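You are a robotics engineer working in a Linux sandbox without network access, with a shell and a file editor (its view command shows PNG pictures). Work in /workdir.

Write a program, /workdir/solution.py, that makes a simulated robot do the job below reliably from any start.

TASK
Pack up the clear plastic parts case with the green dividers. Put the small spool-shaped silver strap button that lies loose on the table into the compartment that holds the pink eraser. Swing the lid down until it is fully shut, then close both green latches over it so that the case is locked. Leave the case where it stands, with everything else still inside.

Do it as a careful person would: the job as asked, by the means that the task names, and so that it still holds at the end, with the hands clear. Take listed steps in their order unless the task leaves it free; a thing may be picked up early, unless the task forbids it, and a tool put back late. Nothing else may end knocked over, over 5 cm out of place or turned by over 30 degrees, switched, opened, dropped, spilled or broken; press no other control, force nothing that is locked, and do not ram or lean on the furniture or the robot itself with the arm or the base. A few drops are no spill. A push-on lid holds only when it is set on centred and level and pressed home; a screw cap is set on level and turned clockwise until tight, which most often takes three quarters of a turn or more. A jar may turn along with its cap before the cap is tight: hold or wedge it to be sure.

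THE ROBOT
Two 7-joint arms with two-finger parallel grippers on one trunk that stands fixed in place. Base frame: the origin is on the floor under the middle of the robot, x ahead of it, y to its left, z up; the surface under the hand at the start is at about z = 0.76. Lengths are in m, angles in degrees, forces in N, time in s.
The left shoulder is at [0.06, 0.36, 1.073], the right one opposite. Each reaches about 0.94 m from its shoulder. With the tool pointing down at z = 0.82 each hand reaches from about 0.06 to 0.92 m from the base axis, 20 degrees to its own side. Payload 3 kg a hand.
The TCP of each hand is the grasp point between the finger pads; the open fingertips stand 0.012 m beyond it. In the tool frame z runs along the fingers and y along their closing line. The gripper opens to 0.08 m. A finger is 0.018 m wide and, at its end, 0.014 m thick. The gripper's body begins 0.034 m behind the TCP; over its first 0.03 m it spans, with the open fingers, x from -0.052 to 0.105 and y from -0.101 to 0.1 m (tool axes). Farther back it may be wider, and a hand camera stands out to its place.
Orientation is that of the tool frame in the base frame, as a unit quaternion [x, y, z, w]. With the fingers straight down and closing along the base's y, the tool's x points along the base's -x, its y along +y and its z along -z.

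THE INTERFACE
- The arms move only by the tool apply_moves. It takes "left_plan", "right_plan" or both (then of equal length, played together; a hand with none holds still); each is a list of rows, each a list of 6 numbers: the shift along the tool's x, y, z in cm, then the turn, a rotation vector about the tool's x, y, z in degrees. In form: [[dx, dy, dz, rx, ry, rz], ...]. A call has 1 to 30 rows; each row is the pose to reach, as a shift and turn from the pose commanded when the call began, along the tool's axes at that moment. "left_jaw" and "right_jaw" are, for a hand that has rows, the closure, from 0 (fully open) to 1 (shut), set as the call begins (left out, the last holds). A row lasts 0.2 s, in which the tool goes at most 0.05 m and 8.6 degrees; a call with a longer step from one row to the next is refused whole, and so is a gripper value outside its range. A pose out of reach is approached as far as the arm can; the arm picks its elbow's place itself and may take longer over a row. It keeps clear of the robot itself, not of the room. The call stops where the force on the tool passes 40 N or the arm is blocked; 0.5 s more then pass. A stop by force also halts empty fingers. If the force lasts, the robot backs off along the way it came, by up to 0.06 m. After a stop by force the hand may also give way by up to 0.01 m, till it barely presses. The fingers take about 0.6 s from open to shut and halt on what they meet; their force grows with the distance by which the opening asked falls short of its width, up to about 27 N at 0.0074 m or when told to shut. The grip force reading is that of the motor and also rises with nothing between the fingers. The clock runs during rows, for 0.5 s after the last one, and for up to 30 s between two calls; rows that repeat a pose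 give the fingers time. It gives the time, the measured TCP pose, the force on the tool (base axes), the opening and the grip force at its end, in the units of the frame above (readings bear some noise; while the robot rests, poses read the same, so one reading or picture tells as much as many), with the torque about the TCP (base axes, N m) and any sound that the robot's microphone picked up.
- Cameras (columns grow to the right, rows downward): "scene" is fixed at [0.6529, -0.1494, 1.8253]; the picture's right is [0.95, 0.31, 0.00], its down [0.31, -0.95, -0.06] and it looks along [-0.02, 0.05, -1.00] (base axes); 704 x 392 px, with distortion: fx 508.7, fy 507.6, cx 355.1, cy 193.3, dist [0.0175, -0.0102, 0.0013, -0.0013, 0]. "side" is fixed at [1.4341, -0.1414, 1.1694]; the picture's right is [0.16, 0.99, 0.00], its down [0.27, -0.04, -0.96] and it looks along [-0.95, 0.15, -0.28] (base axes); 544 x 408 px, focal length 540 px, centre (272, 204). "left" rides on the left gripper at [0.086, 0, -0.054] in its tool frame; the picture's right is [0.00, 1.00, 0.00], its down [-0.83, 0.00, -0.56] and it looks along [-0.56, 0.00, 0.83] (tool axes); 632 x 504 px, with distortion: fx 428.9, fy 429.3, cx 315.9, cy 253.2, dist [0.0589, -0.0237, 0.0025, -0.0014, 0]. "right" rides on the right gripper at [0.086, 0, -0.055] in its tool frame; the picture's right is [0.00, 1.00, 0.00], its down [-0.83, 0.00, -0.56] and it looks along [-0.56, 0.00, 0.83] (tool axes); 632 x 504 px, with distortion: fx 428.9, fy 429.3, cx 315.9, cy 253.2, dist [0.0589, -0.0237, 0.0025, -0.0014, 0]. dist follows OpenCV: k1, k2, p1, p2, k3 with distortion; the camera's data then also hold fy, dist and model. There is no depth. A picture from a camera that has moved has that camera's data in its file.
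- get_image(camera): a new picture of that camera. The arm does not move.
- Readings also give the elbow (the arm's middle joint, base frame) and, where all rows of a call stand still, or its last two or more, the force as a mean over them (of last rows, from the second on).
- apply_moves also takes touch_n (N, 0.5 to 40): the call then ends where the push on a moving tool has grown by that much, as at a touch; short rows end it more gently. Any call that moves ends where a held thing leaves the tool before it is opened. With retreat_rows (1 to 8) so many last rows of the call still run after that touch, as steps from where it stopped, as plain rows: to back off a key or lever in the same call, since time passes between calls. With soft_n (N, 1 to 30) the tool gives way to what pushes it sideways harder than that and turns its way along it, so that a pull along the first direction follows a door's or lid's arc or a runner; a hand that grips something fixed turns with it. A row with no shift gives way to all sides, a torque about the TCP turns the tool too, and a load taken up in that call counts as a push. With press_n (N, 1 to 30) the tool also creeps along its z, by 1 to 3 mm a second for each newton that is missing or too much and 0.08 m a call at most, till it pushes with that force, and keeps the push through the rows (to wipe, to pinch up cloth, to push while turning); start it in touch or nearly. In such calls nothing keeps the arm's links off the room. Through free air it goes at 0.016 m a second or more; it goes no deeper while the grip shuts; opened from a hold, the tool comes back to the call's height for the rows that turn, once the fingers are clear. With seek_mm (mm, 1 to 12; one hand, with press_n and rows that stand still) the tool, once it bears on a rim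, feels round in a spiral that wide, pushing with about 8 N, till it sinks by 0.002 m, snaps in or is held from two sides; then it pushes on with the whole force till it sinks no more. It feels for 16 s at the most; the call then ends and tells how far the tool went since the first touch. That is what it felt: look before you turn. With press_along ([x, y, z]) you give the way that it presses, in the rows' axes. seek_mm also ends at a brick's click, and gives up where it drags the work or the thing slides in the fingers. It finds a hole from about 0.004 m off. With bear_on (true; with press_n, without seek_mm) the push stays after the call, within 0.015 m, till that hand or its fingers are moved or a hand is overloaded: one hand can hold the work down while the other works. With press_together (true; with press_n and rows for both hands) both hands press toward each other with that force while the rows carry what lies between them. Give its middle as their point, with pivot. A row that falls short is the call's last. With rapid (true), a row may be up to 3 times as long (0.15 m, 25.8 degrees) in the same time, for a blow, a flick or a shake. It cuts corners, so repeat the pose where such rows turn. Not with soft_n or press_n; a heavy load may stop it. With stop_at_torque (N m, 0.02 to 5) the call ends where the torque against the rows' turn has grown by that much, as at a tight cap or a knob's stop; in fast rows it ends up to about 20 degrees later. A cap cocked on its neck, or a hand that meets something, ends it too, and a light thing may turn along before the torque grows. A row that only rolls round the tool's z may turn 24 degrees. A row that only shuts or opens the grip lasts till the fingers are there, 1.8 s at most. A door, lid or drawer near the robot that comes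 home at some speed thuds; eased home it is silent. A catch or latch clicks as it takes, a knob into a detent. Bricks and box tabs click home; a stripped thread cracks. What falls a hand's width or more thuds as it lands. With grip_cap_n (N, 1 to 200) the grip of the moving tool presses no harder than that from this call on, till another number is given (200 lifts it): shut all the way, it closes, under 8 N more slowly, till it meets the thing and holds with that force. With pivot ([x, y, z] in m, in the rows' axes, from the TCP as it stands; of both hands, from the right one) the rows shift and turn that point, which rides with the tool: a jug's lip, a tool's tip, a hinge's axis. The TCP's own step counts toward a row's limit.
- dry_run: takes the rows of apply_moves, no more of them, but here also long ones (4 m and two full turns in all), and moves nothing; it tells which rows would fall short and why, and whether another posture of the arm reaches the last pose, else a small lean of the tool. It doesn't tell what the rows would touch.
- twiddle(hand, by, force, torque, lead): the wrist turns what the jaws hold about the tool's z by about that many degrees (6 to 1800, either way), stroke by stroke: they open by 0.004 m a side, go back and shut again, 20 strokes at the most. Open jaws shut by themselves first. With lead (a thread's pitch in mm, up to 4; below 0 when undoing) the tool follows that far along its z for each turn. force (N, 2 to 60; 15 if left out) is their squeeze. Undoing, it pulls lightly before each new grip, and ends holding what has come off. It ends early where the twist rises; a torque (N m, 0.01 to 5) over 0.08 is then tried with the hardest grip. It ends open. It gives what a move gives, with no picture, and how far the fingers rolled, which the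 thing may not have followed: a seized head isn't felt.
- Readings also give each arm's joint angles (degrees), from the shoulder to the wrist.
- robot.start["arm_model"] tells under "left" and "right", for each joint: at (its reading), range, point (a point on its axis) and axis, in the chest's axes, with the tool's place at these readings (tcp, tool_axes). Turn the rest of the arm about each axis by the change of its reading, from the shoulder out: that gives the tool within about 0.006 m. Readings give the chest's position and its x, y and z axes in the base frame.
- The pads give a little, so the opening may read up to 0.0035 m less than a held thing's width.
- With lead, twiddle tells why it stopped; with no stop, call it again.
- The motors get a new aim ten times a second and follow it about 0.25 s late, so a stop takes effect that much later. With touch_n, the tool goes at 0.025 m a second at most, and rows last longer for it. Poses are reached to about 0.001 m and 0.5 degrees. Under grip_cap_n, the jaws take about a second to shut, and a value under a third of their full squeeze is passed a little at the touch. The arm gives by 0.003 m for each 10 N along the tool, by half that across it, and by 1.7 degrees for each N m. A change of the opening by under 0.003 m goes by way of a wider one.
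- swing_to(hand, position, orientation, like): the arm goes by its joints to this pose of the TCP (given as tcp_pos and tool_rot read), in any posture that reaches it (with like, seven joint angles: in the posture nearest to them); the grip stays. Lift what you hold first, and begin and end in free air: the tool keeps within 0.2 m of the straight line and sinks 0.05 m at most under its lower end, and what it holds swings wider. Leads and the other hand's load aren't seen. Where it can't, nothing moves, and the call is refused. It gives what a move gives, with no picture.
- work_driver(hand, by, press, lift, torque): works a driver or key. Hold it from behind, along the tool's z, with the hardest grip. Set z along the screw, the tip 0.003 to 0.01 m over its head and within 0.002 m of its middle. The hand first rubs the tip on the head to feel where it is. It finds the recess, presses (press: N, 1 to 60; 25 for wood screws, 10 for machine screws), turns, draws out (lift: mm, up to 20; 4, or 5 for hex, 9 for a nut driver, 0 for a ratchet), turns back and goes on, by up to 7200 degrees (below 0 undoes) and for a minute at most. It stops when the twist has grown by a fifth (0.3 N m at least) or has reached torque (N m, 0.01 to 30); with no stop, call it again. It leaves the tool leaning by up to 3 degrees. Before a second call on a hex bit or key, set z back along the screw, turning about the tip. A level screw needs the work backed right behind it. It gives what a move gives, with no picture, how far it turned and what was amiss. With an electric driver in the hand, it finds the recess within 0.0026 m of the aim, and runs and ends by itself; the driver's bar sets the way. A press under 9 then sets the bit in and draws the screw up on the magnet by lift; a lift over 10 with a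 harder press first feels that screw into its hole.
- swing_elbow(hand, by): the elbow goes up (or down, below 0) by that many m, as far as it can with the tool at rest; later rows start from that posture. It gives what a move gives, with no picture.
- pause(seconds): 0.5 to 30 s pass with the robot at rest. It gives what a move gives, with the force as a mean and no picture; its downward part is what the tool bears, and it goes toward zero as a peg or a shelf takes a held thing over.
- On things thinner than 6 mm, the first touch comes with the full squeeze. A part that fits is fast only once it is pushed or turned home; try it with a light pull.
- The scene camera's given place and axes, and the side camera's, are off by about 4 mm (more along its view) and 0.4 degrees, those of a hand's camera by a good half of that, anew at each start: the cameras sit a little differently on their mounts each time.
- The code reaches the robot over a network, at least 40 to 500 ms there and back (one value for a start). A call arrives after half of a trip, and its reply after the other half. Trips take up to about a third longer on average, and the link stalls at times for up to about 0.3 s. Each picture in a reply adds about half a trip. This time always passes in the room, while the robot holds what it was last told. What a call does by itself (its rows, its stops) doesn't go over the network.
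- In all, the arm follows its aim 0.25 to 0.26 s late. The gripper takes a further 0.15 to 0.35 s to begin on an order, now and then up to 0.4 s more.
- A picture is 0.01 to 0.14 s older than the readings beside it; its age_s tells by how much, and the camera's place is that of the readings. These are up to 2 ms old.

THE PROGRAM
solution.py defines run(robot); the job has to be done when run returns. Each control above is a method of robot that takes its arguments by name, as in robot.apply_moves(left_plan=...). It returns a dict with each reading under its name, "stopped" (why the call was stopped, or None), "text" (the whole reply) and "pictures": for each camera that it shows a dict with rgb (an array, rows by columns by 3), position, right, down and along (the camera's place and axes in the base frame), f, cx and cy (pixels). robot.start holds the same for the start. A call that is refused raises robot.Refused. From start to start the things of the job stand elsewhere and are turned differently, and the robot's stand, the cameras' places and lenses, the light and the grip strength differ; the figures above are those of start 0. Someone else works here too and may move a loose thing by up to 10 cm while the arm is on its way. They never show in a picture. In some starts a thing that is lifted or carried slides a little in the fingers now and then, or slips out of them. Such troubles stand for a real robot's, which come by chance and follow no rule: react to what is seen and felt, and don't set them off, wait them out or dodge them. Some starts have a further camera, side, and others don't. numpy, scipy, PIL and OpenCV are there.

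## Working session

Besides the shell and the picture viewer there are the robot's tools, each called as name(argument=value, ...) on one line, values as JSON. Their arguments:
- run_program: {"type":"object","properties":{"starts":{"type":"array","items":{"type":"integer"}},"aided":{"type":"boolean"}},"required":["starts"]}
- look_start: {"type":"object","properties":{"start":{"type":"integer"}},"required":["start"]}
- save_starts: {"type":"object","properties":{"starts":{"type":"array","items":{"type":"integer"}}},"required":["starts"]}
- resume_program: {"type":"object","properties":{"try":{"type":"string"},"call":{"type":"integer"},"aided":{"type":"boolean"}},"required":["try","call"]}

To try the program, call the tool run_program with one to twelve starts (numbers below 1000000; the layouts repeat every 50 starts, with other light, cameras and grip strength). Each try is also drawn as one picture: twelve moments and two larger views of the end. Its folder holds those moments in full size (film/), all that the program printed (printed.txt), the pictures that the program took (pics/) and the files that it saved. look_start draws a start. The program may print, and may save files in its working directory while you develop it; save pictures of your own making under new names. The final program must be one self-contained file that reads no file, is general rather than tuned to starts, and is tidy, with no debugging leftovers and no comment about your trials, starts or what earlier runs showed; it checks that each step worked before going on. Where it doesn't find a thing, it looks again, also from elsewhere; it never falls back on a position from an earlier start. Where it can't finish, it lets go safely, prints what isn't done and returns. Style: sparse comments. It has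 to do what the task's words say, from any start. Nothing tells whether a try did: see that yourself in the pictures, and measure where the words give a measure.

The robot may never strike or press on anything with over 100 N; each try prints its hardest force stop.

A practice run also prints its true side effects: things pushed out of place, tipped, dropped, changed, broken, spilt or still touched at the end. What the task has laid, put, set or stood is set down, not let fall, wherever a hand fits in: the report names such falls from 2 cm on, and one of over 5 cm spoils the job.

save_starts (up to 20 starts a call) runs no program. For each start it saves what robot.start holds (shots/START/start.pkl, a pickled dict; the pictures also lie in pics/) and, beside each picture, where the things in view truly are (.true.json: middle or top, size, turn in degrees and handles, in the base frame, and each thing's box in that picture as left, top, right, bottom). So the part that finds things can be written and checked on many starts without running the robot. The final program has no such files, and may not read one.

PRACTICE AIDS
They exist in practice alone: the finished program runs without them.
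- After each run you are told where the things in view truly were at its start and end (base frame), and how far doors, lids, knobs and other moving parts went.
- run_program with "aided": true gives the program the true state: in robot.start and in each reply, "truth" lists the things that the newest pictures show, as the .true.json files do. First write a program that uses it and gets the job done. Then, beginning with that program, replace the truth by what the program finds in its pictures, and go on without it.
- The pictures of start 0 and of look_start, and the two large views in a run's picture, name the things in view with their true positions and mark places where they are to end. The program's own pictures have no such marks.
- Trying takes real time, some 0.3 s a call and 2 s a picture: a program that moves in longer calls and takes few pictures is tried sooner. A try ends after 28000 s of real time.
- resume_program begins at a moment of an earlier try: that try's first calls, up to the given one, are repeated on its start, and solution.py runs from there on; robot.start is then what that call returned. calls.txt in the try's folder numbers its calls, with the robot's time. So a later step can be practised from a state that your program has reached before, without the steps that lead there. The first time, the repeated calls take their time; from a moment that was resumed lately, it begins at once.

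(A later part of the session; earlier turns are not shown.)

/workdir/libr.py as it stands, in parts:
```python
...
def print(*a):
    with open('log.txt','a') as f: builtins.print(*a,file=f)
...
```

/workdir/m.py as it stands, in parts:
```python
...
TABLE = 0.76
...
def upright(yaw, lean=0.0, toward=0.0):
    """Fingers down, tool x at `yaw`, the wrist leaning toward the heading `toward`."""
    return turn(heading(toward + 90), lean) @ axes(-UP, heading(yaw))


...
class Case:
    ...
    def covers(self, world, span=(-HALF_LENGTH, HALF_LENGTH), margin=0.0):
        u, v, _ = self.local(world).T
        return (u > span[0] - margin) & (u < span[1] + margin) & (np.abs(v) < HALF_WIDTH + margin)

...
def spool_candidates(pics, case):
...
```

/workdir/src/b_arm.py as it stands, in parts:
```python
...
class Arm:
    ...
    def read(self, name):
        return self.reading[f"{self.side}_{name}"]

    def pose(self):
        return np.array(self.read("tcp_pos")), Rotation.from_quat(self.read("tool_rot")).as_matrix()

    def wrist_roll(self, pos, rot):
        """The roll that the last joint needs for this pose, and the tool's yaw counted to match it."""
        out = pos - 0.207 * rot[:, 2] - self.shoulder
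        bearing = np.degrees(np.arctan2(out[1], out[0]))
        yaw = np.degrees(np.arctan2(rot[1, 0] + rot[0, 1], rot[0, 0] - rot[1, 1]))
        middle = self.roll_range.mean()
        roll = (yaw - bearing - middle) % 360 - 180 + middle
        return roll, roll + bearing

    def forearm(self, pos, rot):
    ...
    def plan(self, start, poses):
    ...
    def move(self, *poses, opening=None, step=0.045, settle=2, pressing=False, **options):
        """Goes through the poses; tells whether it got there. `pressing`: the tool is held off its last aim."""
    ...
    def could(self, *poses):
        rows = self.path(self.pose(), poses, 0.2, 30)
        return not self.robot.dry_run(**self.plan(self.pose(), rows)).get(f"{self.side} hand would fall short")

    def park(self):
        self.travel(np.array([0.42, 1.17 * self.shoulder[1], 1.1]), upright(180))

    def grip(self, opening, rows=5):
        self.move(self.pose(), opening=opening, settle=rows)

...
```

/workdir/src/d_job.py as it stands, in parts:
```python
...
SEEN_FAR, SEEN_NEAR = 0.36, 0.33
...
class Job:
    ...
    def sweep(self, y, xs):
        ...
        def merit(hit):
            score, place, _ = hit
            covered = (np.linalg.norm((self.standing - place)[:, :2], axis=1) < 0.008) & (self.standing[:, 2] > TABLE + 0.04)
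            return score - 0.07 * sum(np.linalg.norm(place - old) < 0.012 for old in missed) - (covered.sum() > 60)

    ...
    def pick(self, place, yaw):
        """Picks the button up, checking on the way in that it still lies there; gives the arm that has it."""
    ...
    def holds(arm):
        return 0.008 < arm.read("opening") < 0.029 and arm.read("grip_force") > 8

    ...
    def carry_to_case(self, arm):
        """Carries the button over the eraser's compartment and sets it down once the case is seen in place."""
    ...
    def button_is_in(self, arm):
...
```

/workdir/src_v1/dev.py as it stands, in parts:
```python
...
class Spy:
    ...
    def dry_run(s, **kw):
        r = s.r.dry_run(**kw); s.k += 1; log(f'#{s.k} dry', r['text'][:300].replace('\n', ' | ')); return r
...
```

```bash
cd /workdir; cat src/d_job.py
```

```text
# ---------------------------------------------------------------- the job

SEEN_FAR, SEEN_NEAR = 0.36, 0.33
CARRY, PRESS = TABLE + 0.17, 0.007


class Job:
    def __init__(self, robot):
        self.robot = robot
        self.left, self.right = Arm(robot, "left"), Arm(robot, "right")
        self.case = self.span = self.contents = self.lid_top = None
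        self.standing = np.empty((0, 3))
        self.busy = self.taken_from = None
        self.todo = ["put the strap button in with the eraser", "shut the lid", "close both latches"]

    def use(self, arm):
        """Only one arm is out over the table at a time."""
        if self.busy not in (None, arm):
            self.busy.park()
        self.busy = arm
        return arm

    def overviews(self):
        yield self.robot.start["pictures"]["scene"]
        self.right.park()
        yield self.robot.get_image(camera="scene")["pictures"]["scene"]
        for y, x in itertools.product((-0.25, -0.05, -0.45), (0.65, 0.5, 0.8)):
            yield self.right.look_at(np.array([x, y, TABLE]), 180, 0.3)

    def rough_case(self):
        for pic in self.overviews():
            case, share, _ = fit_case([pic], spot_case(pic))
            if share > 0.6:
                return case
        raise Unfinished("the case is not in sight")

    def case_view(self, arm, yaw, side=0.035, height=0.25):
        aim = self.case.world((0, side, 0.02)) + 0.015 * heading(self.case.yaw + yaw)
        return arm.look_at(aim, self.case.yaw + yaw, height)

    def find_case(self):
        """Views from opposite sides give the case's place and how the right camera sits on its hand."""
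        self.left.park()
        arm = self.use(self.right)
        self.case = self.rough_case()
        pics = [self.case_view(arm, yaw, side) for yaw, side in ((180, 0.08), (180, 0.02), (0, 0.02), (0, 0.08))]
        self.case, share, arm.mount = fit_case(pics, self.case, mount=True)
        pics = [shifted(pic, arm.mount) for pic in pics]
        erasers = [(e, pic) for pic in pics for e in [find_eraser(pic, self.case)] if e is not None]
        if share < 0.6 or not erasers:
            raise Unfinished("the case with the eraser is not in sight")
        self.span = self.case.bay(erasers[0][0][:, 0].mean())
        self.contents = np.vstack([erasers[0][0], find_contents(erasers[0][1], self.case, self.span)])
        self.note_standing(pics[:2])
        self.note_standing(pics[2:])

    def align_left_camera(self):
        pic = self.case_view(self.use(self.left), 180)
        seen, share, mount = fit_case([pic], self.case, mount=True)
        mount += np.array([pic["right"], pic["down"], pic["along"]]) @ (self.case.origin - seen.origin)
        if share > 0.6 and np.linalg.norm(mount) < 0.025:
            self.left.mount = mount

    def refit_case(self, pic, latches=False):
        """The case as this picture shows it, even if it was moved; None if it can't be made out."""
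        fits = [fit_case([pic], self.case, latches)]
        if fits[0][1] < 0.8:
            fits.append(fit_case([pic], spot_case(pic), latches))
        case, share, _ = max(fits, key=lambda fit: fit[1])
        return case if share > 0.6 else None

    def measure_case(self, arm, yaw, latches=False):
        for spin, height in ((0, 0.25), (0, 0.32), (-90, 0.25), (-180, 0.25)):
            case = self.refit_case(self.case_view(arm, yaw + spin, height=height), latches)
            if case:
                self.case = case
                return
        raise Unfinished("the case can't be made out")

    def note_standing(self, pics):
        """Keeps what stands outside the case; stereo misreads clear plastic, so its own shape is used."""
        points = np.vstack([stereo_points(a, b) for a, b in zip(pics, pics[1:])])
        u, v, _ = self.case.local(points).T
        own = (np.abs(u) < HALF_LENGTH + 0.015) & (v > -0.12) & (v < 0.11)
        self.standing = np.vstack([self.standing, points[~own]])

    def room(self, place):
        itself = (np.linalg.norm((self.standing - place)[:, :2], axis=1) < 0.03) & (self.standing[:, 2] < TABLE + 0.025)
        return Room(np.vstack([self.standing[~itself], self.case.open_shape(), self.case.world(self.contents)]), place)

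    def sweep(self, y, xs):
        arm = self.use(self.left if y > -0.1 else self.right)
        pics = []
        for i, x in enumerate(xs):
            pos = np.array([x, y + (0.03 if i % 2 else -0.03), TABLE + 0.27])
            while pos[0] > 0.5 and not arm.reaches(pos, upright(180)):
                pos[0] -= 0.01
            arm.travel(pos, upright(180), opening=FULL_OPENING)
            pics.append(arm.look())
        self.note_standing(pics)
        return pics

    def find_button(self, hint, missed):
        """Looks round `hint`, then strip by strip over the table; each miss at a place counts against it."""
        def merit(hit):
            score, place, _ = hit
            covered = (np.linalg.norm((self.standing - place)[:, :2], axis=1) < 0.008) & (self.standing[:, 2] > TABLE + 0.04)
            return score - 0.07 * sum(np.linalg.norm(place - old) < 0.012 for old in missed) - (covered.sum() > 60)

        strips = [(y, np.linspace(0.36, 0.81, 9)) for y in (0.23, 0.0, -0.25)]
        if hint is not None:
            strips.insert(0, (hint[1], np.clip(hint[0] - 0.2, 0.33, 0.59) + np.arange(5) * 0.055))
        for y, xs in strips:
            hit = max(spool_candidates(self.sweep(y, xs), self.case), key=merit)
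            if merit(hit) > SEEN_FAR:
                return hit[1:]
        raise Unfinished("the strap button is not in sight, or can't be gripped where it lies")

    def first_possible(self, arm, plans, height):
        """The first plan that the arm can carry out from where it is."""
        for pos, rot, opening in plans[:3] + plans[3::max(1, len(plans) // 12)]:
            if arm.could(*arm.route(pos - APPROACH * rot[:, 2], rot, height), (pos, rot)):
                return pos, rot, opening
        return None

    def pick(self, place, yaw):
        """Picks the button up, checking on the way in that it still lies there; gives the arm that has it."""
        room = self.room(place)
        for arm in (self.left, self.right):
            plans = cheapest(arm, room, grasp_choices(place, yaw))
            plan = plans and self.first_possible(self.use(arm), plans, TRAVEL)
            if plan:
                break
        else:
            return None
        pos, rot, opening = plan
        back = -rot[:, 2]
        arm.travel(pos + APPROACH * back, rot, opening=opening)
        score, seen, seen_yaw = best_spool([arm.look()], place, 0.012, range(0, 360, 10))
        if score < SEEN_NEAR or np.linalg.norm(seen - place) > 0.009 or abs((seen_yaw - yaw + 90) % 180 - 90) > 25:
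            return None
        pos = pos + (seen - place) / 2
        arm.move((pos + 0.025 * back, rot), step=0.025)
        arm.move((pos + 0.02 * back, rot))
        if arm.move((pos + 0.004 * back, rot), step=0.004, touch_n=8):
            arm.move((pos, rot))
            arm.grip(0)
        if self.holds(arm):
            arm.move((pos + 0.01 * (UP + back), rot), (pos + APPROACH * back, rot), step=0.02)
        if self.holds(arm):
            self.taken_from = arm, plan
            return arm
        arm.grip(opening)
        arm.move((pos + APPROACH * back, rot))
        return None

    @staticmethod
    def holds(arm):
        return 0.008 < arm.read("opening") < 0.029 and arm.read("grip_force") > 8

    def set_down(self, arm, pos, rot, opening):
        """Lowers the button till it touches, lets go and backs out."""
        back = -rot[:, 2]
        arm.move((pos + 0.05 * back, rot))
        if self.holds(arm):
            arm.move((pos + 0.014 * back, rot), step=0.02)
        if self.holds(arm):
            arm.move((pos - 0.006 * back, rot), step=0.003, touch_n=5)
        arm.grip(opening)
        self.taken_from = None
        arm.move((pos + 0.05 * back, rot), (pos + APPROACH * back, rot), step=0.02)

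    def carry_to_case(self, arm):
        """Carries the button over the eraser's compartment and sets it down once the case is seen in place."""
        opening = round(max(arm.read("opening"), 0.015) + 0.008, 3)
        for _ in range(4):
            plans = cheapest(arm, self.room(self.case.origin), release_choices(self.case, self.span, opening))
            plan = self.first_possible(arm, plans, CARRY)
            if not plan:
                break
            pos, rot, _ = plan
            arrived = arm.travel(pos - APPROACH * rot[:, 2], rot, height=CARRY)
            if not self.holds(arm):
                self.taken_from = None
                return
            seen = arrived and self.refit_case(arm.look())
            if seen and np.linalg.norm(seen.world(self.case.local(pos)) - pos) < 0.005:
                self.set_down(arm, *plan)
                return
            self.measure_case(arm, 180)
        raise Unfinished("the compartment is out of reach")

    def button_is_in(self, arm):
        middle = self.case.world((np.mean(self.span), 0, FLOOR + SPOOL_RADIUS))
        for yaw in (90, 180):
            pic = arm.look_at(middle, self.case.yaw + yaw, 0.19)
            score, place, _ = best_spool([pic], middle, 0.06, range(0, 360, 10))
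            if score > SEEN_FAR and self.case.covers(place, self.span):
                return True
        return False

    def pack_button(self):
        hint, missed = None, []
        for _ in range(10):
            hint, yaw = self.find_button(hint, missed)
            if self.case.covers(hint, self.span):
                return
            arm = self.pick(hint, yaw)
            if not arm:
                missed.append(hint)
                continue
            self.carry_to_case(arm)
            hint = arm.pose()[0]
            if self.case.covers(hint, margin=0.05) and self.button_is_in(arm):
                return
        raise Unfinished("the strap button could not be moved")

    def shut_lid(self):
        arm = self.use(self.right)
        self.measure_case(arm, 180)
        pos, rot = lid_pose(self.case, LID_OPEN + 12)
        arm.travel(pos + 0.05 * UP, rot, opening=0)
        arm.move((pos, rot), step=0.02)
        arm.move(*(lid_pose(self.case, angle) for angle in np.arange(LID_OPEN + 6, 9, -6)))
        for _ in range(2):
            arm.move((lid_pose(self.case, 0)[0] - 0.006 * UP, rot), step=0.002, touch_n=6)
            pos = arm.pose()[0]
            self.lid_top = pos[2] - TIP - TABLE
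            arm.move((pos + 0.015 * UP, rot))
            if abs(self.lid_top - LID_TOP) < 0.003:
                return
        raise Unfinished("the lid does not go fully down")

    def close_latch(self, index):
        """Pinches the latch up and over the lid, the squeeze running a little ahead of the lift."""
        arm = self.right
        (pos, rot), opening = latch_pose(self.case, index, LATCH_OPEN, self.lid_top, 0.004)
        arm.travel(pos + 0.05 * UP, rot, opening=opening, height=CARRY)
        arm.move((pos + 0.008 * UP, rot), step=0.02)
        arm.move((pos + 0.004 * UP, rot))
        arm.move((pos - PRESS * UP, rot), step=0.003)
        for angle in (80, 72, 64, 55, 46, 37, 28, 19, 10):
            (pos, rot), opening = latch_pose(self.case, index, angle, self.lid_top, -0.002)
            moved = arm.move((pos - PRESS * UP, rot), opening=opening, settle=1, pressing=True)
            shoves = angle < 70 and np.dot(arm.read("ft_force"), self.case.rot[:, 1]) > 5
            if not moved or shoves or arm.heard("click"):
                break
        (pos, rot), opening = latch_pose(self.case, index, angle, self.lid_top, 0.003)
        arm.move((pos - PRESS * UP, rot), opening=opening, settle=1, pressing=True)
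        arm.move((pos + 0.012 * UP, rot), (pos + 0.07 * UP, rot), step=0.02, pressing=True)

    def close_latches(self):
        for _ in range(7):
            self.measure_case(self.right, 180, latches=True)
            loose = [i for i in (1, 0) if self.case.latches[i] > 7]
            if not loose:
                return
            self.close_latch(loose[0])
        raise Unfinished("a latch stays open")

    def carry_out(self):
        self.find_case()
        self.align_left_camera()
        for step in (self.pack_button, self.shut_lid, self.close_latches):
            step()
            self.todo.pop(0)

    def withdraw(self):
        """Puts the button back if it is still in the hand, and takes the arm out of the way."""
        if self.taken_from:
            arm, (pos, rot, opening) = self.taken_from
            arm.travel(pos - APPROACH * rot[:, 2], rot)
            self.set_down(arm, pos, rot, opening)
        if self.busy:
            self.busy.park()


def run(robot):
    job = Job(robot)
    try:
        job.carry_out()
    except (Unfinished, robot.Refused) as reason:
        print(f"Stopped: {reason}. Not done: {', '.join(job.todo)}.")
    job.withdraw()
```

```bash
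cd /workdir; cat src/a_vision.py
```

```text
"""Put the strap button in with the eraser, shut the parts case and close both latches."""
import functools
import itertools

import cv2
import numpy as np
from scipy.ndimage import distance_transform_edt
from scipy.spatial.transform import Rotation

TABLE = 0.76
X_AXIS, Y_AXIS, UP = np.eye(3)

# The case, in its own axes: u along it, v toward the latches, w up from the table.
HALF_LENGTH, HALF_WIDTH, FLOOR, RIM, LID_TOP = 0.1145, 0.064, 0.004, 0.034, 0.044
HINGE_V, LID_LENGTH, LID_OPEN = -0.065, 0.134, 100.0
DIVIDERS = (-0.018, 0.0625)
LATCHES = (-0.085, 0.079)
LATCH_PIVOT, LATCH_LENGTH, LATCH_OPEN = (0.0673, 0.0095), 0.0367, 80.0

# The button's outline as (place along its axis, radius), in mm.
SPOOL = np.array([(-11.7, 0), (-11.7, 6.8), (-11.1, 7.4), (-10.1, 7.4), (-9.5, 6.8), (-7.0, 5.0),
                  (-1.0, 5.0), (-1.0, 6.8), (-0.4, 7.4), (1.2, 7.4), (1.8, 6.8), (1.8, 5.5),
                  (9.3, 5.5), (9.3, 6.8), (9.9, 7.4), (11.1, 7.4), (11.7, 6.8), (11.7, 0)])
SPOOL_LENGTH, SPOOL_RADIUS = 0.023, 0.0075

CAMERA_AT = np.array([0.086, 0.0, -0.054])
FINGER_ROW = 368


class Unfinished(Exception):
    pass


# ---------------------------------------------------------------- geometry

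def unit(v):
    v = np.asarray(v, float)
    return v / np.linalg.norm(v)


def turn(axis, degrees):
    return Rotation.from_rotvec(unit(axis) * np.radians(degrees)).as_matrix()


def heading(degrees):
    return turn(UP, degrees)[:, 0]


def axes(z, x):
    z = unit(z)
    x = unit(x - z * (x @ z))
    return np.column_stack([x, np.cross(z, x), z])


def upright(yaw, lean=0.0, toward=0.0):
    """Fingers down, tool x at `yaw`, the wrist leaning toward the heading `toward`."""
    return turn(heading(toward + 90), lean) @ axes(-UP, heading(yaw))


def corners(*spans):
    return np.array(list(itertools.product(*spans)))


class Case:
    def __init__(self, x, y, yaw, latches=(LATCH_OPEN, LATCH_OPEN)):
        self.origin = np.array([x, y, TABLE])
        self.yaw = yaw
        self.rot = turn(UP, yaw)
        self.latches = tuple(np.clip(latches, 0, LATCH_OPEN))

    def world(self, local):
        return self.origin + np.asarray(local, float) @ self.rot.T

    def local(self, world):
        return (world - self.origin) @ self.rot

    def green_parts(self):
        parts = [corners((u - 0.0014, u + 0.0014), (-0.0593, 0.0593), (FLOOR, 0.03)) for u in DIVIDERS]
        for u, angle in zip(LATCHES, self.latches):
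            plate = corners((-0.0165, 0.0165), (-0.0005, 0.0005), (0, LATCH_LENGTH))
            hook = corners((-0.0165, 0.0165), (-0.0148, 0.0005), (LATCH_LENGTH - 0.0017, LATCH_LENGTH))
            parts += [box @ turn(X_AXIS, -angle).T + (u, *LATCH_PIVOT) for box in (plate, hook)]
        return [self.world(part) for part in parts]

    def bay(self, u):
        """The span along the case of the compartment at `u`."""
        walls = (-HALF_LENGTH, *DIVIDERS, HALF_LENGTH)
        i = np.searchsorted(DIVIDERS, u)
        return walls[i], walls[i + 1]

    def covers(self, world, span=(-HALF_LENGTH, HALF_LENGTH), margin=0.0):
        u, v, _ = self.local(world).T
        return (u > span[0] - margin) & (u < span[1] + margin) & (np.abs(v) < HALF_WIDTH + margin)

    def open_shape(self):
        """Points along the tops of the walls, dividers and latches, and on the open lid."""
        us, vs = np.linspace(-HALF_LENGTH, HALF_LENGTH, 90), np.linspace(-HALF_WIDTH, HALF_WIDTH, 50)
        lid = corners(us, np.linspace(0, LID_LENGTH, 50), [0, 0.01]) @ turn(X_AXIS, LID_OPEN).T + (0, HINGE_V, RIM)
        return self.world(np.vstack([
            corners(us, (0.003 - HALF_WIDTH, HALF_WIDTH - 0.003), [RIM]),
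            corners((0.003 - HALF_LENGTH, *DIVIDERS, HALF_LENGTH - 0.003), vs, [RIM]), lid,
            *(corners(u + np.linspace(-0.017, 0.017, 12), np.linspace(0.067, 0.104, 12), [0.028]) for u in LATCHES)]))


# ---------------------------------------------------------------- pictures

def project(pic, points):
    d = np.asarray(points, float) - pic["position"]
    depth = np.maximum(d @ pic["along"], 1e-3)
    x, y = np.clip(d @ pic["right"] / depth, -1.2, 1.2), np.clip(d @ pic["down"] / depth, -1.2, 1.2)
    k1, k2, p1, p2, k3 = pic.get("dist", np.zeros(5))
    r2 = x * x + y * y
    gain = 1 + r2 * (k1 + r2 * (k2 + r2 * k3))
    xd = x * gain + 2 * p1 * x * y + p2 * (r2 + 2 * x * x)
    yd = y * gain + 2 * p2 * x * y + p1 * (r2 + 2 * y * y)
    return np.stack([pic["f"] * xd + pic["cx"], pic.get("fy", pic["f"]) * yd + pic["cy"]], -1)


def in_view(pic, pixels, margin=0):
    rows, cols = pic["rgb"].shape[:2]
    far = np.array([cols, pic.get("clear_rows", rows)]) - 1 - margin
    return ((pixels >= margin) & (pixels <= far)).all(-1)


def level_grid(centre, reach, step, yaw=0.0):
    n = int(round(reach / step))
    x, y = np.meshgrid(*[np.arange(-n, n + 1) * step] * 2)
    return centre + np.dstack([x, y, 0 * x]) @ turn(UP, yaw).T


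def resample(pic, image, points):
    pixels = project(pic, points).astype(np.float32)
    values = cv2.remap(image, pixels, None, cv2.INTER_CUBIC, borderMode=cv2.BORDER_REPLICATE)
    return values, in_view(pic, pixels)


def shifted(pic, shift):
    """The picture with its camera moved by `shift` in the camera's own axes."""
    return dict(pic, position=pic["position"] + shift @ np.array([pic["right"], pic["down"], pic["along"]]))


def smooth(image, sigma):
    return cv2.GaussianBlur(image, (0, 0), sigma)


def balanced(pic):
    rgb = pic["rgb"].astype(np.float32)
    white = ((rgb[::4, ::4] / 255) ** 6).mean((0, 1)) ** (1 / 6)
    return cv2.split(smooth(rgb * (white.mean() / white), 0.7))


def greenness(pic):
    r, g, b = balanced(pic)
    excess = g - (r + b) / 2
    pure = np.clip((g - np.maximum(r, b)) / (g + 15) / 0.05, 0, 1)
    peak = cv2.dilate(excess * pure, np.ones((7, 7)))
    return np.clip(2 * excess / np.maximum(peak, 18) - 0.5, 0, 1) * cv2.dilate(pure, np.ones((3, 3)))


def pinkness(pic):
    r, g, b = balanced(pic)
    return ((r > 1.3 * g) & (b > 1.05 * g) & (r > 70)).astype(np.float32)


# ---------------------------------------------------------------- finding the case

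def draw_case(pic, case):
    rows, cols = pic["rgb"].shape[:2]
    image = np.zeros((2 * rows, 2 * cols), np.uint8)
    for part in case.green_parts():
        hull = cv2.convexHull(((2 * project(pic, part) + 0.5) * 16).astype(np.int32))
        cv2.fillConvexPoly(image, hull, 255, cv2.LINE_AA, 4)
    return cv2.resize(image, (cols, rows), interpolation=cv2.INTER_AREA).astype(np.float32) / 255


def spot_case(pic):
    """The best match for the open case's green parts anywhere on the table."""
    step = 0.003
    grid = level_grid(np.array([0.65, 0.0, TABLE + 0.02]), 0.7, step)
    green, seen = resample(pic, greenness(pic), grid)
    green, best = green * seen, (-np.inf, None)
    for yaw in range(-180, 180, 4):
        model = np.zeros((101, 101), np.float32)
        for part in Case(0, 0, yaw).green_parts():
            cv2.fillConvexPoly(model, cv2.convexHull(np.int32(part[:, :2] / step + 50.5)), 1.0)
        score = cv2.matchTemplate(green, smooth(model, 1) - smooth(model, 5), cv2.TM_CCORR)
        row, col = np.unravel_index(score.argmax(), score.shape)
        if score[row, col] > best[0]:
            best = score[row, col], Case(*grid[row + 50, col + 50, :2], yaw)
    return best[1]


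def descend(residual, x, steps, rounds):
    """Damped Gauss-Newton with central differences of the given sizes."""
    for _ in range(rounds):
        jac = np.stack([(residual(x + d) - residual(x - d)) / 2 for d in np.diag(steps)], 1)
        move = np.linalg.solve(jac.T @ jac + 0.05 * np.eye(len(x)), jac.T @ residual(x))
        x = x - np.clip(move, -3, 3) * steps
    return x


def fit_case(pics, guess, latches=False, mount=False):
    """Fits the green parts' outlines; gives the case, the share of them seen, and the camera's shift."""
    greens = [greenness(pic) for pic in pics]
    near = [cv2.dilate(draw_case(pic, Case(*guess.origin[:2], guess.yaw)), np.ones((81, 81))) > 0 for pic in pics]
    for pic, mask in zip(pics, near):
        mask[pic.get("clear_rows", len(mask)):] = False
    x = np.array([*guess.origin[:2], guess.yaw, *guess.latches, 0, 0, 0], float)
    shape = [0, 1, 2] + [3, 4] * latches
    steps = np.array([0.0005, 0.0005, 0.3, 1.5, 1.5, 0.0005, 0.0005, 0.001])

    def drawn(x):
        return [draw_case(shifted(pic, x[5:]), Case(*x[:3], x[3:5])) for pic in pics]

    def misfit(x, sigma):
        return np.concatenate([smooth(d - g, sigma)[m] for d, g, m in zip(drawn(x), greens, near)])

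    def with_values(which, values):
        y = x.copy()
        y[which] = values
        return y

    for sigma, which in ((5.0, [0, 1, 2]), (2.5, shape), (1.2, shape + [5, 6, 7] * mount)):
        for i in [3, 4] * latches:
            x[i] = min(range(0, 81, 5), key=lambda a: (misfit(with_values(i, a), sigma) ** 2).sum())
        x[which] = descend(lambda v: misfit(with_values(which, v), sigma), x[which], steps[which] * sigma, 5)
    share = min((d * g)[m].sum() / max(d[m].sum(), 1) for d, g, m in zip(drawn(x), greens, near))
    return Case(*x[:3], x[3:5]), share, x[5:]


def find_eraser(pic, case):
    """The eraser's top face as points in the case's axes, or None."""
    grid = level_grid(case.origin + UP * (FLOOR + 0.012), HALF_LENGTH, 0.001, case.yaw)
    pink, seen = resample(pic, pinkness(pic), grid)
    local = case.local(grid)
    mask = (pink > 0.5) & seen & (np.abs(local[..., 1]) < HALF_WIDTH - 0.004)
    count, labels, stats, _ = cv2.connectedComponentsWithStats(mask.astype(np.uint8))
    if count < 2 or stats[1:, cv2.CC_STAT_AREA].max() < 400:
        return None
    return local[labels == 1 + stats[1:, cv2.CC_STAT_AREA].argmax()]


def find_contents(pic, case, span):
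    """Points on whatever lies on the floor of a compartment, in the case's axes."""
    grid = level_grid(case.origin + UP * (FLOOR + 0.005), HALF_LENGTH, 0.002, case.yaw)
    rgb, seen = resample(pic, smooth(pic["rgb"].astype(np.float32), 1.5), grid)
    inside = seen & case.covers(grid.reshape(-1, 3), span, -0.014).reshape(seen.shape)
    tint = rgb[..., 0] / (rgb.sum(2) + 30)
    return case.local(grid[inside & (np.abs(tint - np.median(tint[inside])) > 0.025)]) + UP * 0.006


# ---------------------------------------------------------------- finding the button

def spool_surface():
    run = np.r_[0, np.cumsum(np.linalg.norm(np.diff(SPOOL, axis=0), axis=1))]
    s, r = (np.interp(np.arange(0, run[-1], 0.25), run, column) for column in SPOOL.T)
    ds, dr = np.gradient(s), np.gradient(r)
    a = np.linspace(0, 2 * np.pi, 140)[:, None]
    points = np.dstack([s + 0 * a, r * np.cos(a), r * np.sin(a)]).reshape(-1, 3) / 1000
    normals = np.dstack([-dr + 0 * a, ds * np.cos(a), ds * np.sin(a)]).reshape(-1, 3)
    return points, normals / np.linalg.norm(normals, axis=1, keepdims=True), (r + 0 * a).ravel() > 6.4


SPOOL_POINTS, SPOOL_NORMALS, SPOOL_RIMS = spool_surface()
PIXEL, PATTERN_HALF = 0.0007, 25


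def edge_directions(image, floor):
    g = np.dstack([cv2.Sobel(image, cv2.CV_32F, 1, 0), cv2.Sobel(image, cv2.CV_32F, 0, 1)]) / 8
    return g / np.sqrt((g * g).sum(2, keepdims=True) + floor * floor)


@functools.lru_cache(maxsize=3000)
def spool_patterns(slope_x, slope_y, yaw):
    """Edges of the shiny spool along a line of sight: on dark ground, on light ground, and its ribs alone."""
    rot = turn(UP, yaw)
    d = rot.T @ unit((slope_x, slope_y, -1))
    front = np.flatnonzero(SPOOL_NORMALS @ d < 0)
    front = front[np.argsort(-SPOOL_POINTS[front] @ d)]
    points, glare = SPOOL_POINTS[front], SPOOL_NORMALS[front] @ unit(UP - d)
    shine = np.clip(np.where(SPOOL_RIMS[front], 1.3 * glare - 0.6, 3.2 * glare - 2.7), 0, 1)
    size = 2 * PATTERN_HALF + 1
    flat = (points - d * points[:, 2:] / d[2]) @ rot.T
    col, row = np.clip((2 * flat[:, :2] / PIXEL + size).astype(int), 0, 2 * size - 1).T
    image = np.zeros((2 * size, 2 * size, 2), np.float32)
    image[row, col] = np.c_[np.ones(len(shine)), shine]
    body, shine = cv2.split(smooth(cv2.resize(image, (size, size), interpolation=cv2.INTER_AREA), 0.85))
    dark, light = (edge_directions(shine + ground * (1 - body), 0.006) for ground in (0.07, 1.25))
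    axis = np.float32(rot[:2, 0])
    ribs = ((edge_directions(shine, 0.03) @ axis) * (body > 0.9))[..., None] * axis
    return [p / (30 * np.linalg.norm(p)) for p in (dark, light, 2 * ribs)]


def spool_scores(pic, centre, reach, yaws):
    """How well the button fits, by yaw and by place on the grid round `centre`; NaN where unseen."""
    rgb, seen = resample(pic, pic["rgb"], level_grid(centre, reach + PATTERN_HALF * PIXEL, PIXEL))
    edges = edge_directions(smooth(np.sqrt(rgb.mean(2, dtype=np.float32)), 0.57), 0.15)
    sight = centre - pic["position"]
    slope = np.round(sight[:2] / -sight[2] / 0.125) * 0.125
    dark, light, ribs = np.swapaxes([[cv2.matchTemplate(edges, p, cv2.TM_CCORR) for p in spool_patterns(*slope, yaw)]
                                     for yaw in yaws], 0, 1)
    inner = np.s_[PATTERN_HALF:-PATTERN_HALF, PATTERN_HALF:-PATTERN_HALF]
    whole = cv2.erode(seen.astype(np.uint8), np.ones((35, 35)))[inner] > 0
    busy = smooth((edges * edges).sum(2), 0.003 / PIXEL)[inner]
    return np.where(whole, np.sqrt(2 * np.maximum(dark, light).clip(0) * ribs.clip(0) * busy), np.nan)


def nearest_views(pics, place, count):
    seeing = [pic for pic in pics if in_view(pic, project(pic, place))]
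    return sorted(seeing, key=lambda pic: np.linalg.norm(pic["position"] - place))[:count]


def best_spool(pics, centre, reach, yaws):
    """The best fit near `centre` as (score, place, yaw). Only a thing at the right height fits all views."""
    views = np.array([spool_scores(pic, centre, reach, yaws) for pic in pics])
    count = (~np.isnan(views)).sum(0)
    views = np.nan_to_num(views)
    if len(pics) > 1:
        views = np.array([[smooth(cv2.dilate(s, np.ones((3, 3))), 0.6) for s in view] for view in views])
    score = views.sum(0) / np.maximum(count, min(2, len(pics)))
    k, row, col = np.unravel_index(score.argmax(), score.shape)
    return float(score[k, row, col]), level_grid(centre, reach, PIXEL)[row, col], float(yaws[k])


def spool_candidates(pics, case):
    def ranked(places, reach, yaws):
        places = [np.r_[place[:2], TABLE + SPOOL_RADIUS + FLOOR * case.covers(place)] for place in places]
        views = [(nearest_views(pics, place, 3), place) for place in places]
        hits = [best_spool(near, place, reach, yaws) for near, place in views if len(near) > 1]
        return sorted(hits, key=lambda hit: -hit[0])

    tiles = level_grid(np.array([0.66, 0.0, TABLE + SPOOL_RADIUS]), 0.6, 0.06).reshape(-1, 3)
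    tiles = tiles[np.abs(tiles[:, 0] - 0.66) < 0.33]
    rough = ranked(tiles, 0.031, range(0, 180, 15))
    return ranked([hit[1] for hit in rough[:8]], 0.006, range(0, 360, 10))


# ---------------------------------------------------------------- what stands on the table

def stereo_points(a, b):
    """Raised points seen in two pictures taken from about the same height."""
    step, span = 0.001, 128
    base = b["position"] - a["position"]
    yaw = np.degrees(np.arctan2(base[1], base[0]))
    centre = a["position"] - a["along"] * (a["position"][2] - TABLE) / a["along"][2]
    grid = level_grid(centre, 0.42, step, yaw)
    (left, left_seen), (right, right_seen) = (resample(pic, pic["rgb"], grid) for pic in (a, b))
    matcher = cv2.StereoSGBM_create(-16, span, 5, P1=600, P2=3600, disp12MaxDiff=1, uniquenessRatio=15,
                                    speckleWindowSize=150, speckleRange=1)
    shift = matcher.compute(left, right).astype(np.float32) / 16
    cols, rows = np.meshgrid(*(np.arange(n, dtype=np.float32) for n in shift.shape[::-1]))
    right, right_seen = (cv2.remap(im, cols - shift, rows, cv2.INTER_LINEAR) for im in (right, np.uint8(right_seen)))
    p, q = (cv2.Sobel(smooth(np.sqrt(im.mean(2, dtype=np.float32)), 1), cv2.CV_32F, 1, 0) for im in (left, right))
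    energy = smooth(p * p + q * q, 3)
    good = (shift > -16) & (energy > 0.5) & (2 * smooth(p * q, 3) > 0.8 * energy)
    good &= cv2.erode(np.uint8(left_seen) & right_seen, np.ones((9, 9))) > 0
    share = shift[good] * step / (shift[good] * step + np.linalg.norm(base))
    points = grid[good] + (a["position"] - grid[good]) * share[:, None]
    return points[points[:, 2] > TABLE + 0.009]


class Room:
    """Distances to what stands round `centre`; each point counts as a post down to the table."""
    STEP, REACH, HEIGHT = 0.003, 0.33, 0.27

    def __init__(self, points, centre):
        self.corner = np.array([centre[0] - self.REACH, centre[1] - self.REACH, TABLE])
        size = int(2 * self.REACH / self.STEP)
        cells = ((points - self.corner) / self.STEP).round().astype(int)
        cells = cells[(cells[:, :2] >= 0).all(1) & (cells[:, :2] < size).all(1)]
        top = np.full((size, size), -1)
        np.maximum.at(top, tuple(cells[:, :2].T), cells[:, 2])
        top[0, 0] = 0
        free = np.arange(int(self.HEIGHT / self.STEP)) > top[..., None]
        self.distance = distance_transform_edt(free) * self.STEP

    def clearance(self, points):
        cells = ((points - self.corner) / self.STEP).round().astype(int)
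        return self.distance[tuple(np.clip(cells, 0, np.array(self.distance.shape) - 1).T)].min()
```

```bash
cd /workdir; cat src/c_plan.py; cat src/dev.py src/dev2.py; cat mk.sh; cat t27.py; cat rep.py
```

```text
# ---------------------------------------------------------------- choosing poses

def hand_gap(arm, room, pos, rot, opening):
    """The hand's least distance to the room on its way in along the fingers."""
    body, fingers = HAND @ rot.T + pos, finger_points(opening) @ rot.T + pos
    steps = np.linspace(0, APPROACH, 5)[:, None] * rot[:, 2]
    return min(body[:, 2].min() - TABLE, room.clearance(arm.forearm(pos, rot)) - ARM_RADIUS,
               *(room.clearance(body - step) for step in steps),
               *(room.clearance(fingers - step / 2) + 0.003 for step in steps))


def gap_cost(gap):
    return 600 * max(0.02 - gap, 0) + 2500 * max(0.01 - gap, 0)


def over(place, rot, opening):
    """Where the tool has `place` between its pads, toward their lower side, the fingertips just off the ground."""
    point = place + rot[:, 0] * np.clip(0.012 * rot[2, 0], -0.004, 0.004)
    rise = place[2] - SPOOL_RADIUS + 0.001 - point[2] - (finger_points(opening) @ rot[2]).min()
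    return point + rot[:, 2] * rise / rot[2, 2]


def cheapest(arm, room, choices):
    """Of (cost, place, rot, opening) choices, the cheapest ones that are in reach and clear, best first."""
    found = []
    for cost, place, rot, opening in sorted(choices, key=lambda choice: choice[0]):
        if found and cost > min(f[0] for f in found) + 8:
            break
        pos = over(place, rot, opening)
        if arm.reaches(pos, rot) and arm.reaches(pos - APPROACH * rot[:, 2], rot):
            gap = hand_gap(arm, room, pos, rot, opening)
            if gap > 0.004:
                found.append((cost + gap_cost(gap), pos, rot, opening))
    return [f[1:] for f in sorted(found, key=lambda f: f[0])]


def grasp_choices(place, yaw):
    """Grips from all sides; narrow, square ones whose closing line stays level cost least."""
    for spin, pitch, roll in itertools.product(range(0, 360, 10), range(-42, 43, 6), range(-12, 13, 3)):
        cos, sin = np.abs(heading(spin)[:2])
        width = SPOOL_LENGTH * sin + 2 * SPOOL_RADIUS * cos
        rot = upright(yaw + spin) @ turn(Y_AXIS, pitch) @ turn(X_AXIS, roll)
        cost = 300 * width + 8 * sin * cos + 0.15 * abs(pitch) + 0.15 * roll ** 2
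        yield cost, place, rot, round(width + 0.015 - 0.0004 * abs(roll), 3)


def release_choices(case, span, opening):
    """Ways to set the button down on a compartment's floor; upright ones near its middle cost least."""
    for yaw, pitch, roll in itertools.product(range(0, 360, 15), range(-25, 26, 5), range(-20, 21, 5)):
        rot = upright(case.yaw + yaw) @ turn(Y_AXIS, pitch) @ turn(X_AXIS, roll)
        for du, v in itertools.product((-0.008, 0, 0.008), (-0.008, 0, 0.008)):
            place = case.world((np.mean(span) + du, v, FLOOR + SPOOL_RADIUS))
            yield 0.2 * abs(pitch) + 0.4 * abs(roll) + 150 * np.hypot(du, v), place, rot, opening


def lid_pose(case, angle):
    """The shut fingers behind the lid when it stands at `angle`."""
    touch = turn(X_AXIS, angle) @ (0, 0.108, 0.009) + (0, HINGE_V, RIM)
    return case.world(touch + (0, -0.014, TIP)), upright(case.yaw + 180)


def latch_pose(case, index, angle, lid_top, spare):
    """One fingertip rests on the lid and holds the case; the other pad lies under the latch's outer corner."""
    inboard = -np.sign(LATCHES[index])
    anchor = np.array([LATCHES[index] + 0.006 * inboard, 0.036, lid_top])
    _, dv, dw = turn(X_AXIS, -angle) @ (0, 0.0005, LATCH_LENGTH) + (0, *LATCH_PIVOT) - anchor
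    overlap, span = np.interp(angle, (0, 45, 70), (0.009, 0.007, 0.005)), np.hypot(dv, dw)
    tilt = np.degrees(np.arctan2(-dw, dv) + np.arcsin(overlap / span))
    opening = np.sqrt(span ** 2 - overlap ** 2) + spare
    lean = case.rot @ turn(X_AXIS, -tilt)
    pos = case.world(anchor) + lean @ (0, opening / 2, TIP)
    return (pos, lean @ upright(0 if inboard > 0 else 180)), opening


import builtins, pickle, time
np.set_printoptions(precision=4, suppress=True, linewidth=200)
def log(*a):
    with open('log.txt', 'a') as f: builtins.print(*a, file=f)
def tr(r):
    out = []
    for t in r.get('truth', []):
        if t['name'] in ('parts case lid', 'green latch'): out.append(t.get('now'))
        elif t['name'] in ('parts case', 'strap button'): out.append((*t['centre'][:3 if t['name'][0] == 's' else 2], t['yaw']))
    return out or ''
class Spy:
    def __init__(s, r): s.r, s.start, s.Refused, s.n, s.k = r, r.start, r.Refused, 0, 0
    def __getattr__(s, name): return getattr(s.r, name)
    def apply_moves(s, **kw):
        r = s.r.apply_moves(**kw); s.k += 1; h = 'left' if 'left_plan' in kw else 'right'
        extra = [l[:150] for l in r['text'].split('\n') if not l.startswith(('left_', 'right_', 'chest', 'clock', 'left joints', 'right joints'))]
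        R = Rotation.from_quat(r[h + '_tool_rot']).as_matrix()
        log(f"#{s.k} {h[0]} t={r['clock']} n={len(kw[h + '_plan'])} p={r[h + '_tcp_pos']} z={np.round(R[:2, 2], 2)} q7={r[h + '_joint angles'][6]} F={r[h + '_ft_force']} op={r[h + '_opening']} g={r[h + '_grip_force']}", *extra, tr(r))
        return r
    def dry_run(s, **kw):
        r = s.r.dry_run(**kw); s.k += 1; log(f'#{s.k} dry', r['text'][:300].replace('\n', ' | ')); return r
    def get_image(s, camera):
        r = s.r.get_image(camera=camera); s.k += 1
        p = dict(r['pictures'][camera], truth=r.get('truth'))
        if camera in ('left', 'right'): p['clear_rows'] = FINGER_ROW
        pickle.dump(p, open(f'p{s.n:02d}.pkl', 'wb')); log(f'#{s.k} pic p{s.n:02d} {camera}', tr(r)); s.n += 1
        return r
def watch(name, show):
    f = globals()[name]
    def g(*a, **k):
        t0 = time.process_time(); r = f(*a, **k); log(f'  {name} {time.process_time() - t0:.1f}s', show(r)); return r
    globals()[name] = g
watch('fit_case', lambda r: (r[0].origin[:2], round(r[0].yaw, 2), np.round(r[0].latches, 1), round(float(r[1]), 2), np.round(r[2] * 1000, 1)))
watch('spool_candidates', lambda r: [(round(a, 2), b[:2], y) for a, b, y in r[:4]])
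watch('cheapest', lambda r: (len(r), r and (r[0][0], r[0][1][:, 2], r[0][1][:, 0], r[0][2])))
_bs = best_spool
def best_spool(pics, *a):
    r = _bs(pics, *a)
    if len(pics) == 1: log('  near', round(r[0], 2), r[1], r[2])
    return r
_run = run
def run(robot):
    log('truth', tr(robot.start)); _run(Spy(robot))
cd /workdir; cat src/a_vision.py src/b_arm.py src/c_plan.py src/d_job.py > m.py
if [ "$1" = final ]; then cp m.py solution.py; else cat m.py src/dev.py src/dev2.py $1 > solution.py; fi
python -c "import solution"
from m import *
import pickle,types
arm=Arm(types.SimpleNamespace(start=pickle.load(open('shots/0/start.pkl','rb'))),'left'); rng=np.random.default_rng(0); worst=[0,0]
for _ in range(300):
    P=[(np.array([0.65,0.1,0.9])+rng.uniform(-.1,.1,3),upright(rng.uniform(0,360),rng.uniform(0,44),rng.uniform(0,360))) for _ in range(2)]
    path=arm.path(P[0],P[1:],0.045,7.5); assert np.allclose(path[-1][1],P[1][1],atol=1e-6)
    R=[P[0][1]]+[r for _,r in path]
    worst[0]=max(worst[0],max(np.degrees(Rotation.from_matrix(a.T@b).magnitude()) for a,b in zip(R,R[1:])))
    rows=np.array([[0]*6]+arm.plan(P[0],path[:22])['left_plan']); worst[1]=max(worst[1],np.linalg.norm(np.diff(rows[:,3:],axis=0),axis=1).max())
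print(worst)
import sys,glob,re
for d in sorted(glob.glob(f'/workdir/runs/{sys.argv[1]}_*')):
    L=open(d+'/log.txt').read().split('\n')
    print('==',d.split('/')[-1], L[0][:110], '|', open(d+'/printed.txt').read()[:300].strip() if glob.glob(d+'/printed.txt') else '')
    for l in L:
        l=l.replace('array','').replace('np.float64','')
        if l.startswith(('  spool_cand','  cheapest','  near')): print(l[:150])
        elif 'dry' in l[:10] and 'every row' not in l: print(l[:110])
        elif re.search('stopped in|leant|out of reach|heard',l) and not re.search('changed by as much|heard: click',l): print(l[:330])
        elif l.startswith('  fit_case') and len(sys.argv)>2: print(l[:130])
```

```bash
cd /workdir; python - <<'E'
import re
p='src/b_arm.py'; s=open(p).read()
s=s.replace("        return roll, roll + bearing\n","        return roll, roll + bearing + 180\n")
s=s.replace("""        rows = self.path(self.pose(), poses, 0.2, 30)
        return not self.robot.dry_run(**self.plan(self.pose(), rows)).get(f"{self.side} hand would fall short")
""","""        rows = self.path(self.pose(), poses, 0.2, 30)
        try:
            return not self.robot.dry_run(**self.plan(self.pose(), rows)).get(f"{self.side} hand would fall short")
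        except self.robot.Refused:
            return False
""")
open(p,'w').write(s)
p='src/a_vision.py'; s=open(p).read()
s=s.replace("""    base = b["position"] - a["position"]
""","""    base = b["position"] - a["position"]
    if np.linalg.norm(base[:2]) < 0.025 or abs(base[2]) > 0.01:
        return np.empty((0, 3))
""")
open(p,'w').write(s)
E
cat > t27.py <<'E'
from m import *
import pickle,types
for side in ('left','right'):
    arm=Arm(types.SimpleNamespace(start=pickle.load(open('shots/0/start.pkl','rb'))),side); rng=np.random.default_rng(0); worst=[0,0,0,0]
    print(side, arm.roll_range)
    for k in range(400):
        lean=44*(k%2)
        P=[(np.array([0.65,0.1 if side=='left' else -.2,0.9])+rng.uniform(-.1,.1,3),upright(rng.uniform(0,360),rng.uniform(0,lean),rng.uniform(0,360))) for _ in range(2)]
        path=arm.path(P[0],P[1:],0.045,7.5); assert np.allclose(path[-1][1],P[1][1],atol=1e-6)
        R=[P[0][1]]+[r for _,r in path]
        worst[0]=max(worst[0],max(np.degrees(Rotation.from_matrix(a.T@b).magnitude()) for a,b in zip(R,R[1:])))
        rows=np.array([[0]*6]+arm.plan(P[0],path[:22])[side+'_plan']); worst[1]=max(worst[1],np.linalg.norm(np.diff(rows[:,3:],axis=0),axis=1).max())
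        tilt=max(np.degrees(np.arccos(-r[2,2].clip(-1,1))) for r in R); 
        worst[2+k%2]=max(worst[2+k%2],tilt)
    print(worst)
    print(len(arm.path(arm.pose(),[(np.array([.5,.2,1.0]),upright(180))],.045,7.5)))
E
sh mk.sh; python t27.py
```

```text
left [-209.  119.]
[np.float64(7.498467242970395), np.float64(7.498467242970396), 0, np.float64(43.948981466959246)]
4
right [-119.  209.]
[np.float64(7.498968390751943), np.float64(7.498968390751969), 0, np.float64(43.948981466959246)]
12
```

```bash
cd /workdir; python - <<'E'
p='src/d_job.py'; s=open(p).read()
s=s.replace("""        self.busy = self.taken_from = None
""","""        self.busy = self.taken_from = None
        self.lifted = False
""")
s=s.replace("""            covered = (np.linalg.norm((self.standing - place)[:, :2], axis=1) < 0.008) & (self.standing[:, 2] > TABLE + 0.04)
            return score - 0.07 * sum(np.linalg.norm(place - old) < 0.012 for old in missed) - (covered.sum() > 60)
""","""            above = self.standing[np.linalg.norm((self.standing - place)[:, :2], axis=1) < 0.008, 2]
            if (above > TABLE + 0.04).sum() > 60 or (self.case.covers(place) and not self.lifted):
                return 0
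            return score - 0.07 * sum(np.linalg.norm(place - old) < 0.012 for old in missed)
""")
s=s.replace("""            hit = max(spool_candidates(self.sweep(y, xs), self.case), key=merit)
            if merit(hit) > SEEN_FAR:
                return hit[1:]
""","""            hit = max(spool_candidates(self.sweep(y, xs), self.case), key=merit, default=None)
            if hit and merit(hit) > SEEN_FAR:
                return hit[1:]
""")
s=s.replace("""            arm.move((pos, rot))
            arm.grip(0)
        if self.holds(arm):
""","""            arm.move((pos, rot))
            arm.grip(0)
        if self.holds(arm):
            self.lifted = True
""")
s=s.replace("""            if self.case.covers(hint, self.span):
                return
            arm = self.pick(hint, yaw)
            if not arm:
                missed.append(hint)
                continue
            self.carry_to_case(arm)
            hint = arm.pose()[0]
            if self.case.covers(hint, margin=0.05) and self.button_is_in(arm):
                return
""","""            if self.case.covers(hint, self.span):
                arm = self.busy
            elif arm := self.pick(hint, yaw):
                self.carry_to_case(arm)
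                hint = arm.pose()[0]
            if arm and self.case.covers(hint, margin=0.05) and self.button_is_in(arm):
                return
            missed.append(hint)
""")
open(p,'w').write(s)
E
sh mk.sh
```

```text
(no output)
```

run_program(starts=[2], aided=true)

```text
start 2: the program ran to its end; ended at 264 s after 108 calls; force stops 0; side effects: none; picture: runs/020_start2/film.png
truly, at the start (base frame, m): strap button middle [0.668, 0.231, 0.768], turned -172.0 degrees; parts case middle [0.66, -0.216, 0.777], turned 176.0 degrees; parts case lid middle [0.655, -0.299, 0.857], turned to 100.0 degrees (shut 0.0, open 115.0); green latch middle [0.744, -0.131, 0.776], turned to 80.0 degrees (shut 0.0, open 80.0); green latch middle [0.581, -0.121, 0.776], turned to 80.0 degrees (shut 0.0, open 80.0); tuner power key middle [0.429, -0.349, 0.843], slid to -0.0 (shut 0.0, open 0.002); clip-on tuner middle [0.432, -0.365, 0.825], turned 176.0 degrees; spray cap middle [0.526, -0.051, 0.876], turned 180.0 degrees; spray button middle [0.526, -0.051, 0.877], slid to -0.0 (shut 0.0, open 0.004); b string tuning key middle [0.508, -0.319, 0.82], turned to -0.0 degrees (shut 0.0, open 360.0); high e string tuning key middle [0.545, -0.321, 0.828], turned to -0.0 degrees (shut 0.0, open 360.0); g string tuning key middle [0.471, -0.316, 0.811], turned to -0.0 degrees (shut 0.0, open 360.0); a string tuning key middle [0.501, -0.429, 0.82], turned to 0.0 degrees (shut 0.0, open 360.0); low e string tuning key middle [0.538, -0.432, 0.828], turned to 0.0 degrees (shut 0.0, open 360.0); d string tuning key middle [0.464, -0.427, 0.811], turned to 0.0 degrees (shut 0.0, open 360.0); polish spray bottle middle [0.526, -0.051, 0.812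], turned 180.0 degrees
truly, at the end (base frame, m): strap button middle [0.606, -0.207, 0.771], turned -3.0 degrees; parts case middle [0.665, -0.212, 0.777], turned 176.0 degrees; parts case lid middle [0.665, -0.212, 0.801], turned to -0.0 degrees (shut 0.0, open 115.0); green latch middle [0.748, -0.153, 0.793], turned to -0.0 degrees (shut 0.0, open 80.0); green latch middle [0.585, -0.142, 0.793], turned to -0.0 degrees (shut 0.0, open 80.0); spare neck tuning key middle [0.448, 0.428, 0.837], turned to -0.0 degrees (shut 0.0, open 360.0); tuner power key middle [0.429, -0.349, 0.843], slid to -0.0 (shut 0.0, open 0.002); spare neck tuning key middle [0.483, 0.441, 0.843], turned to -0.0 degrees (shut 0.0, open 360.0); spare neck tuning key middle [0.413, 0.416, 0.831], turned to -0.0 degrees (shut 0.0, open 360.0); clip-on tuner middle [0.432, -0.365, 0.825], turned 176.0 degrees; spare neck tuning key middle [0.484, 0.328, 0.837], turned to 0.0 degrees (shut 0.0, open 360.0); spare neck tuning key middle [0.519, 0.341, 0.843], turned to 0.0 degrees (shut 0.0, open 360.0); a string tuning key middle [0.501, -0.429, 0.82], turned to -0.0 degrees (shut 0.0, open 360.0); spare neck tuning key middle [0.449, 0.315, 0.831], turned to 0.0 degrees (shut 0.0, open 360.0); d string tuning key middle [0.464, -0.427, 0.811], turned to -0.0 degrees (shut 0.0, open 360.0); low e string tuning key middle [0.538, -0.432, 0.828], turned to -0.0 degrees (shut 0.0, open 360.0)
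truly, parts that move: parts case lid turns from 0 (shut) to 115 (open) degrees: 100 at the start, -0 to 100 on the way, -0 at the end; green latch turns from 0 (shut) to 80 (open) degrees: 80 at the start, 80 to 80 on the way, 80 at the end; green latch turns from 0 (shut) to 80 (open) degrees: 80 at the start, 80 to 80 on the way, 80 at the end; tuner power key slides from 0 (shut) to 2 (open) mm: -0 at the start, -0 to -0 on the way, -0 at the end; spray button slides from 0 (shut) to 4 (open) mm: -0 at the start, -0 to -0 on the way, -0 at the end; b string tuning key turns from 0 (shut) to 360 (open) degrees: -0 at the start, -0 to -0 on the way, -0 at the end; high e string tuning key turns from 0 (shut) to 360 (open) degrees: -0 at the start, -0 to -0 on the way, -0 at the end; g string tuning key turns from 0 (shut) to 360 (open) degrees: -0 at the start, -0 to -0 on the way, -0 at the end
```

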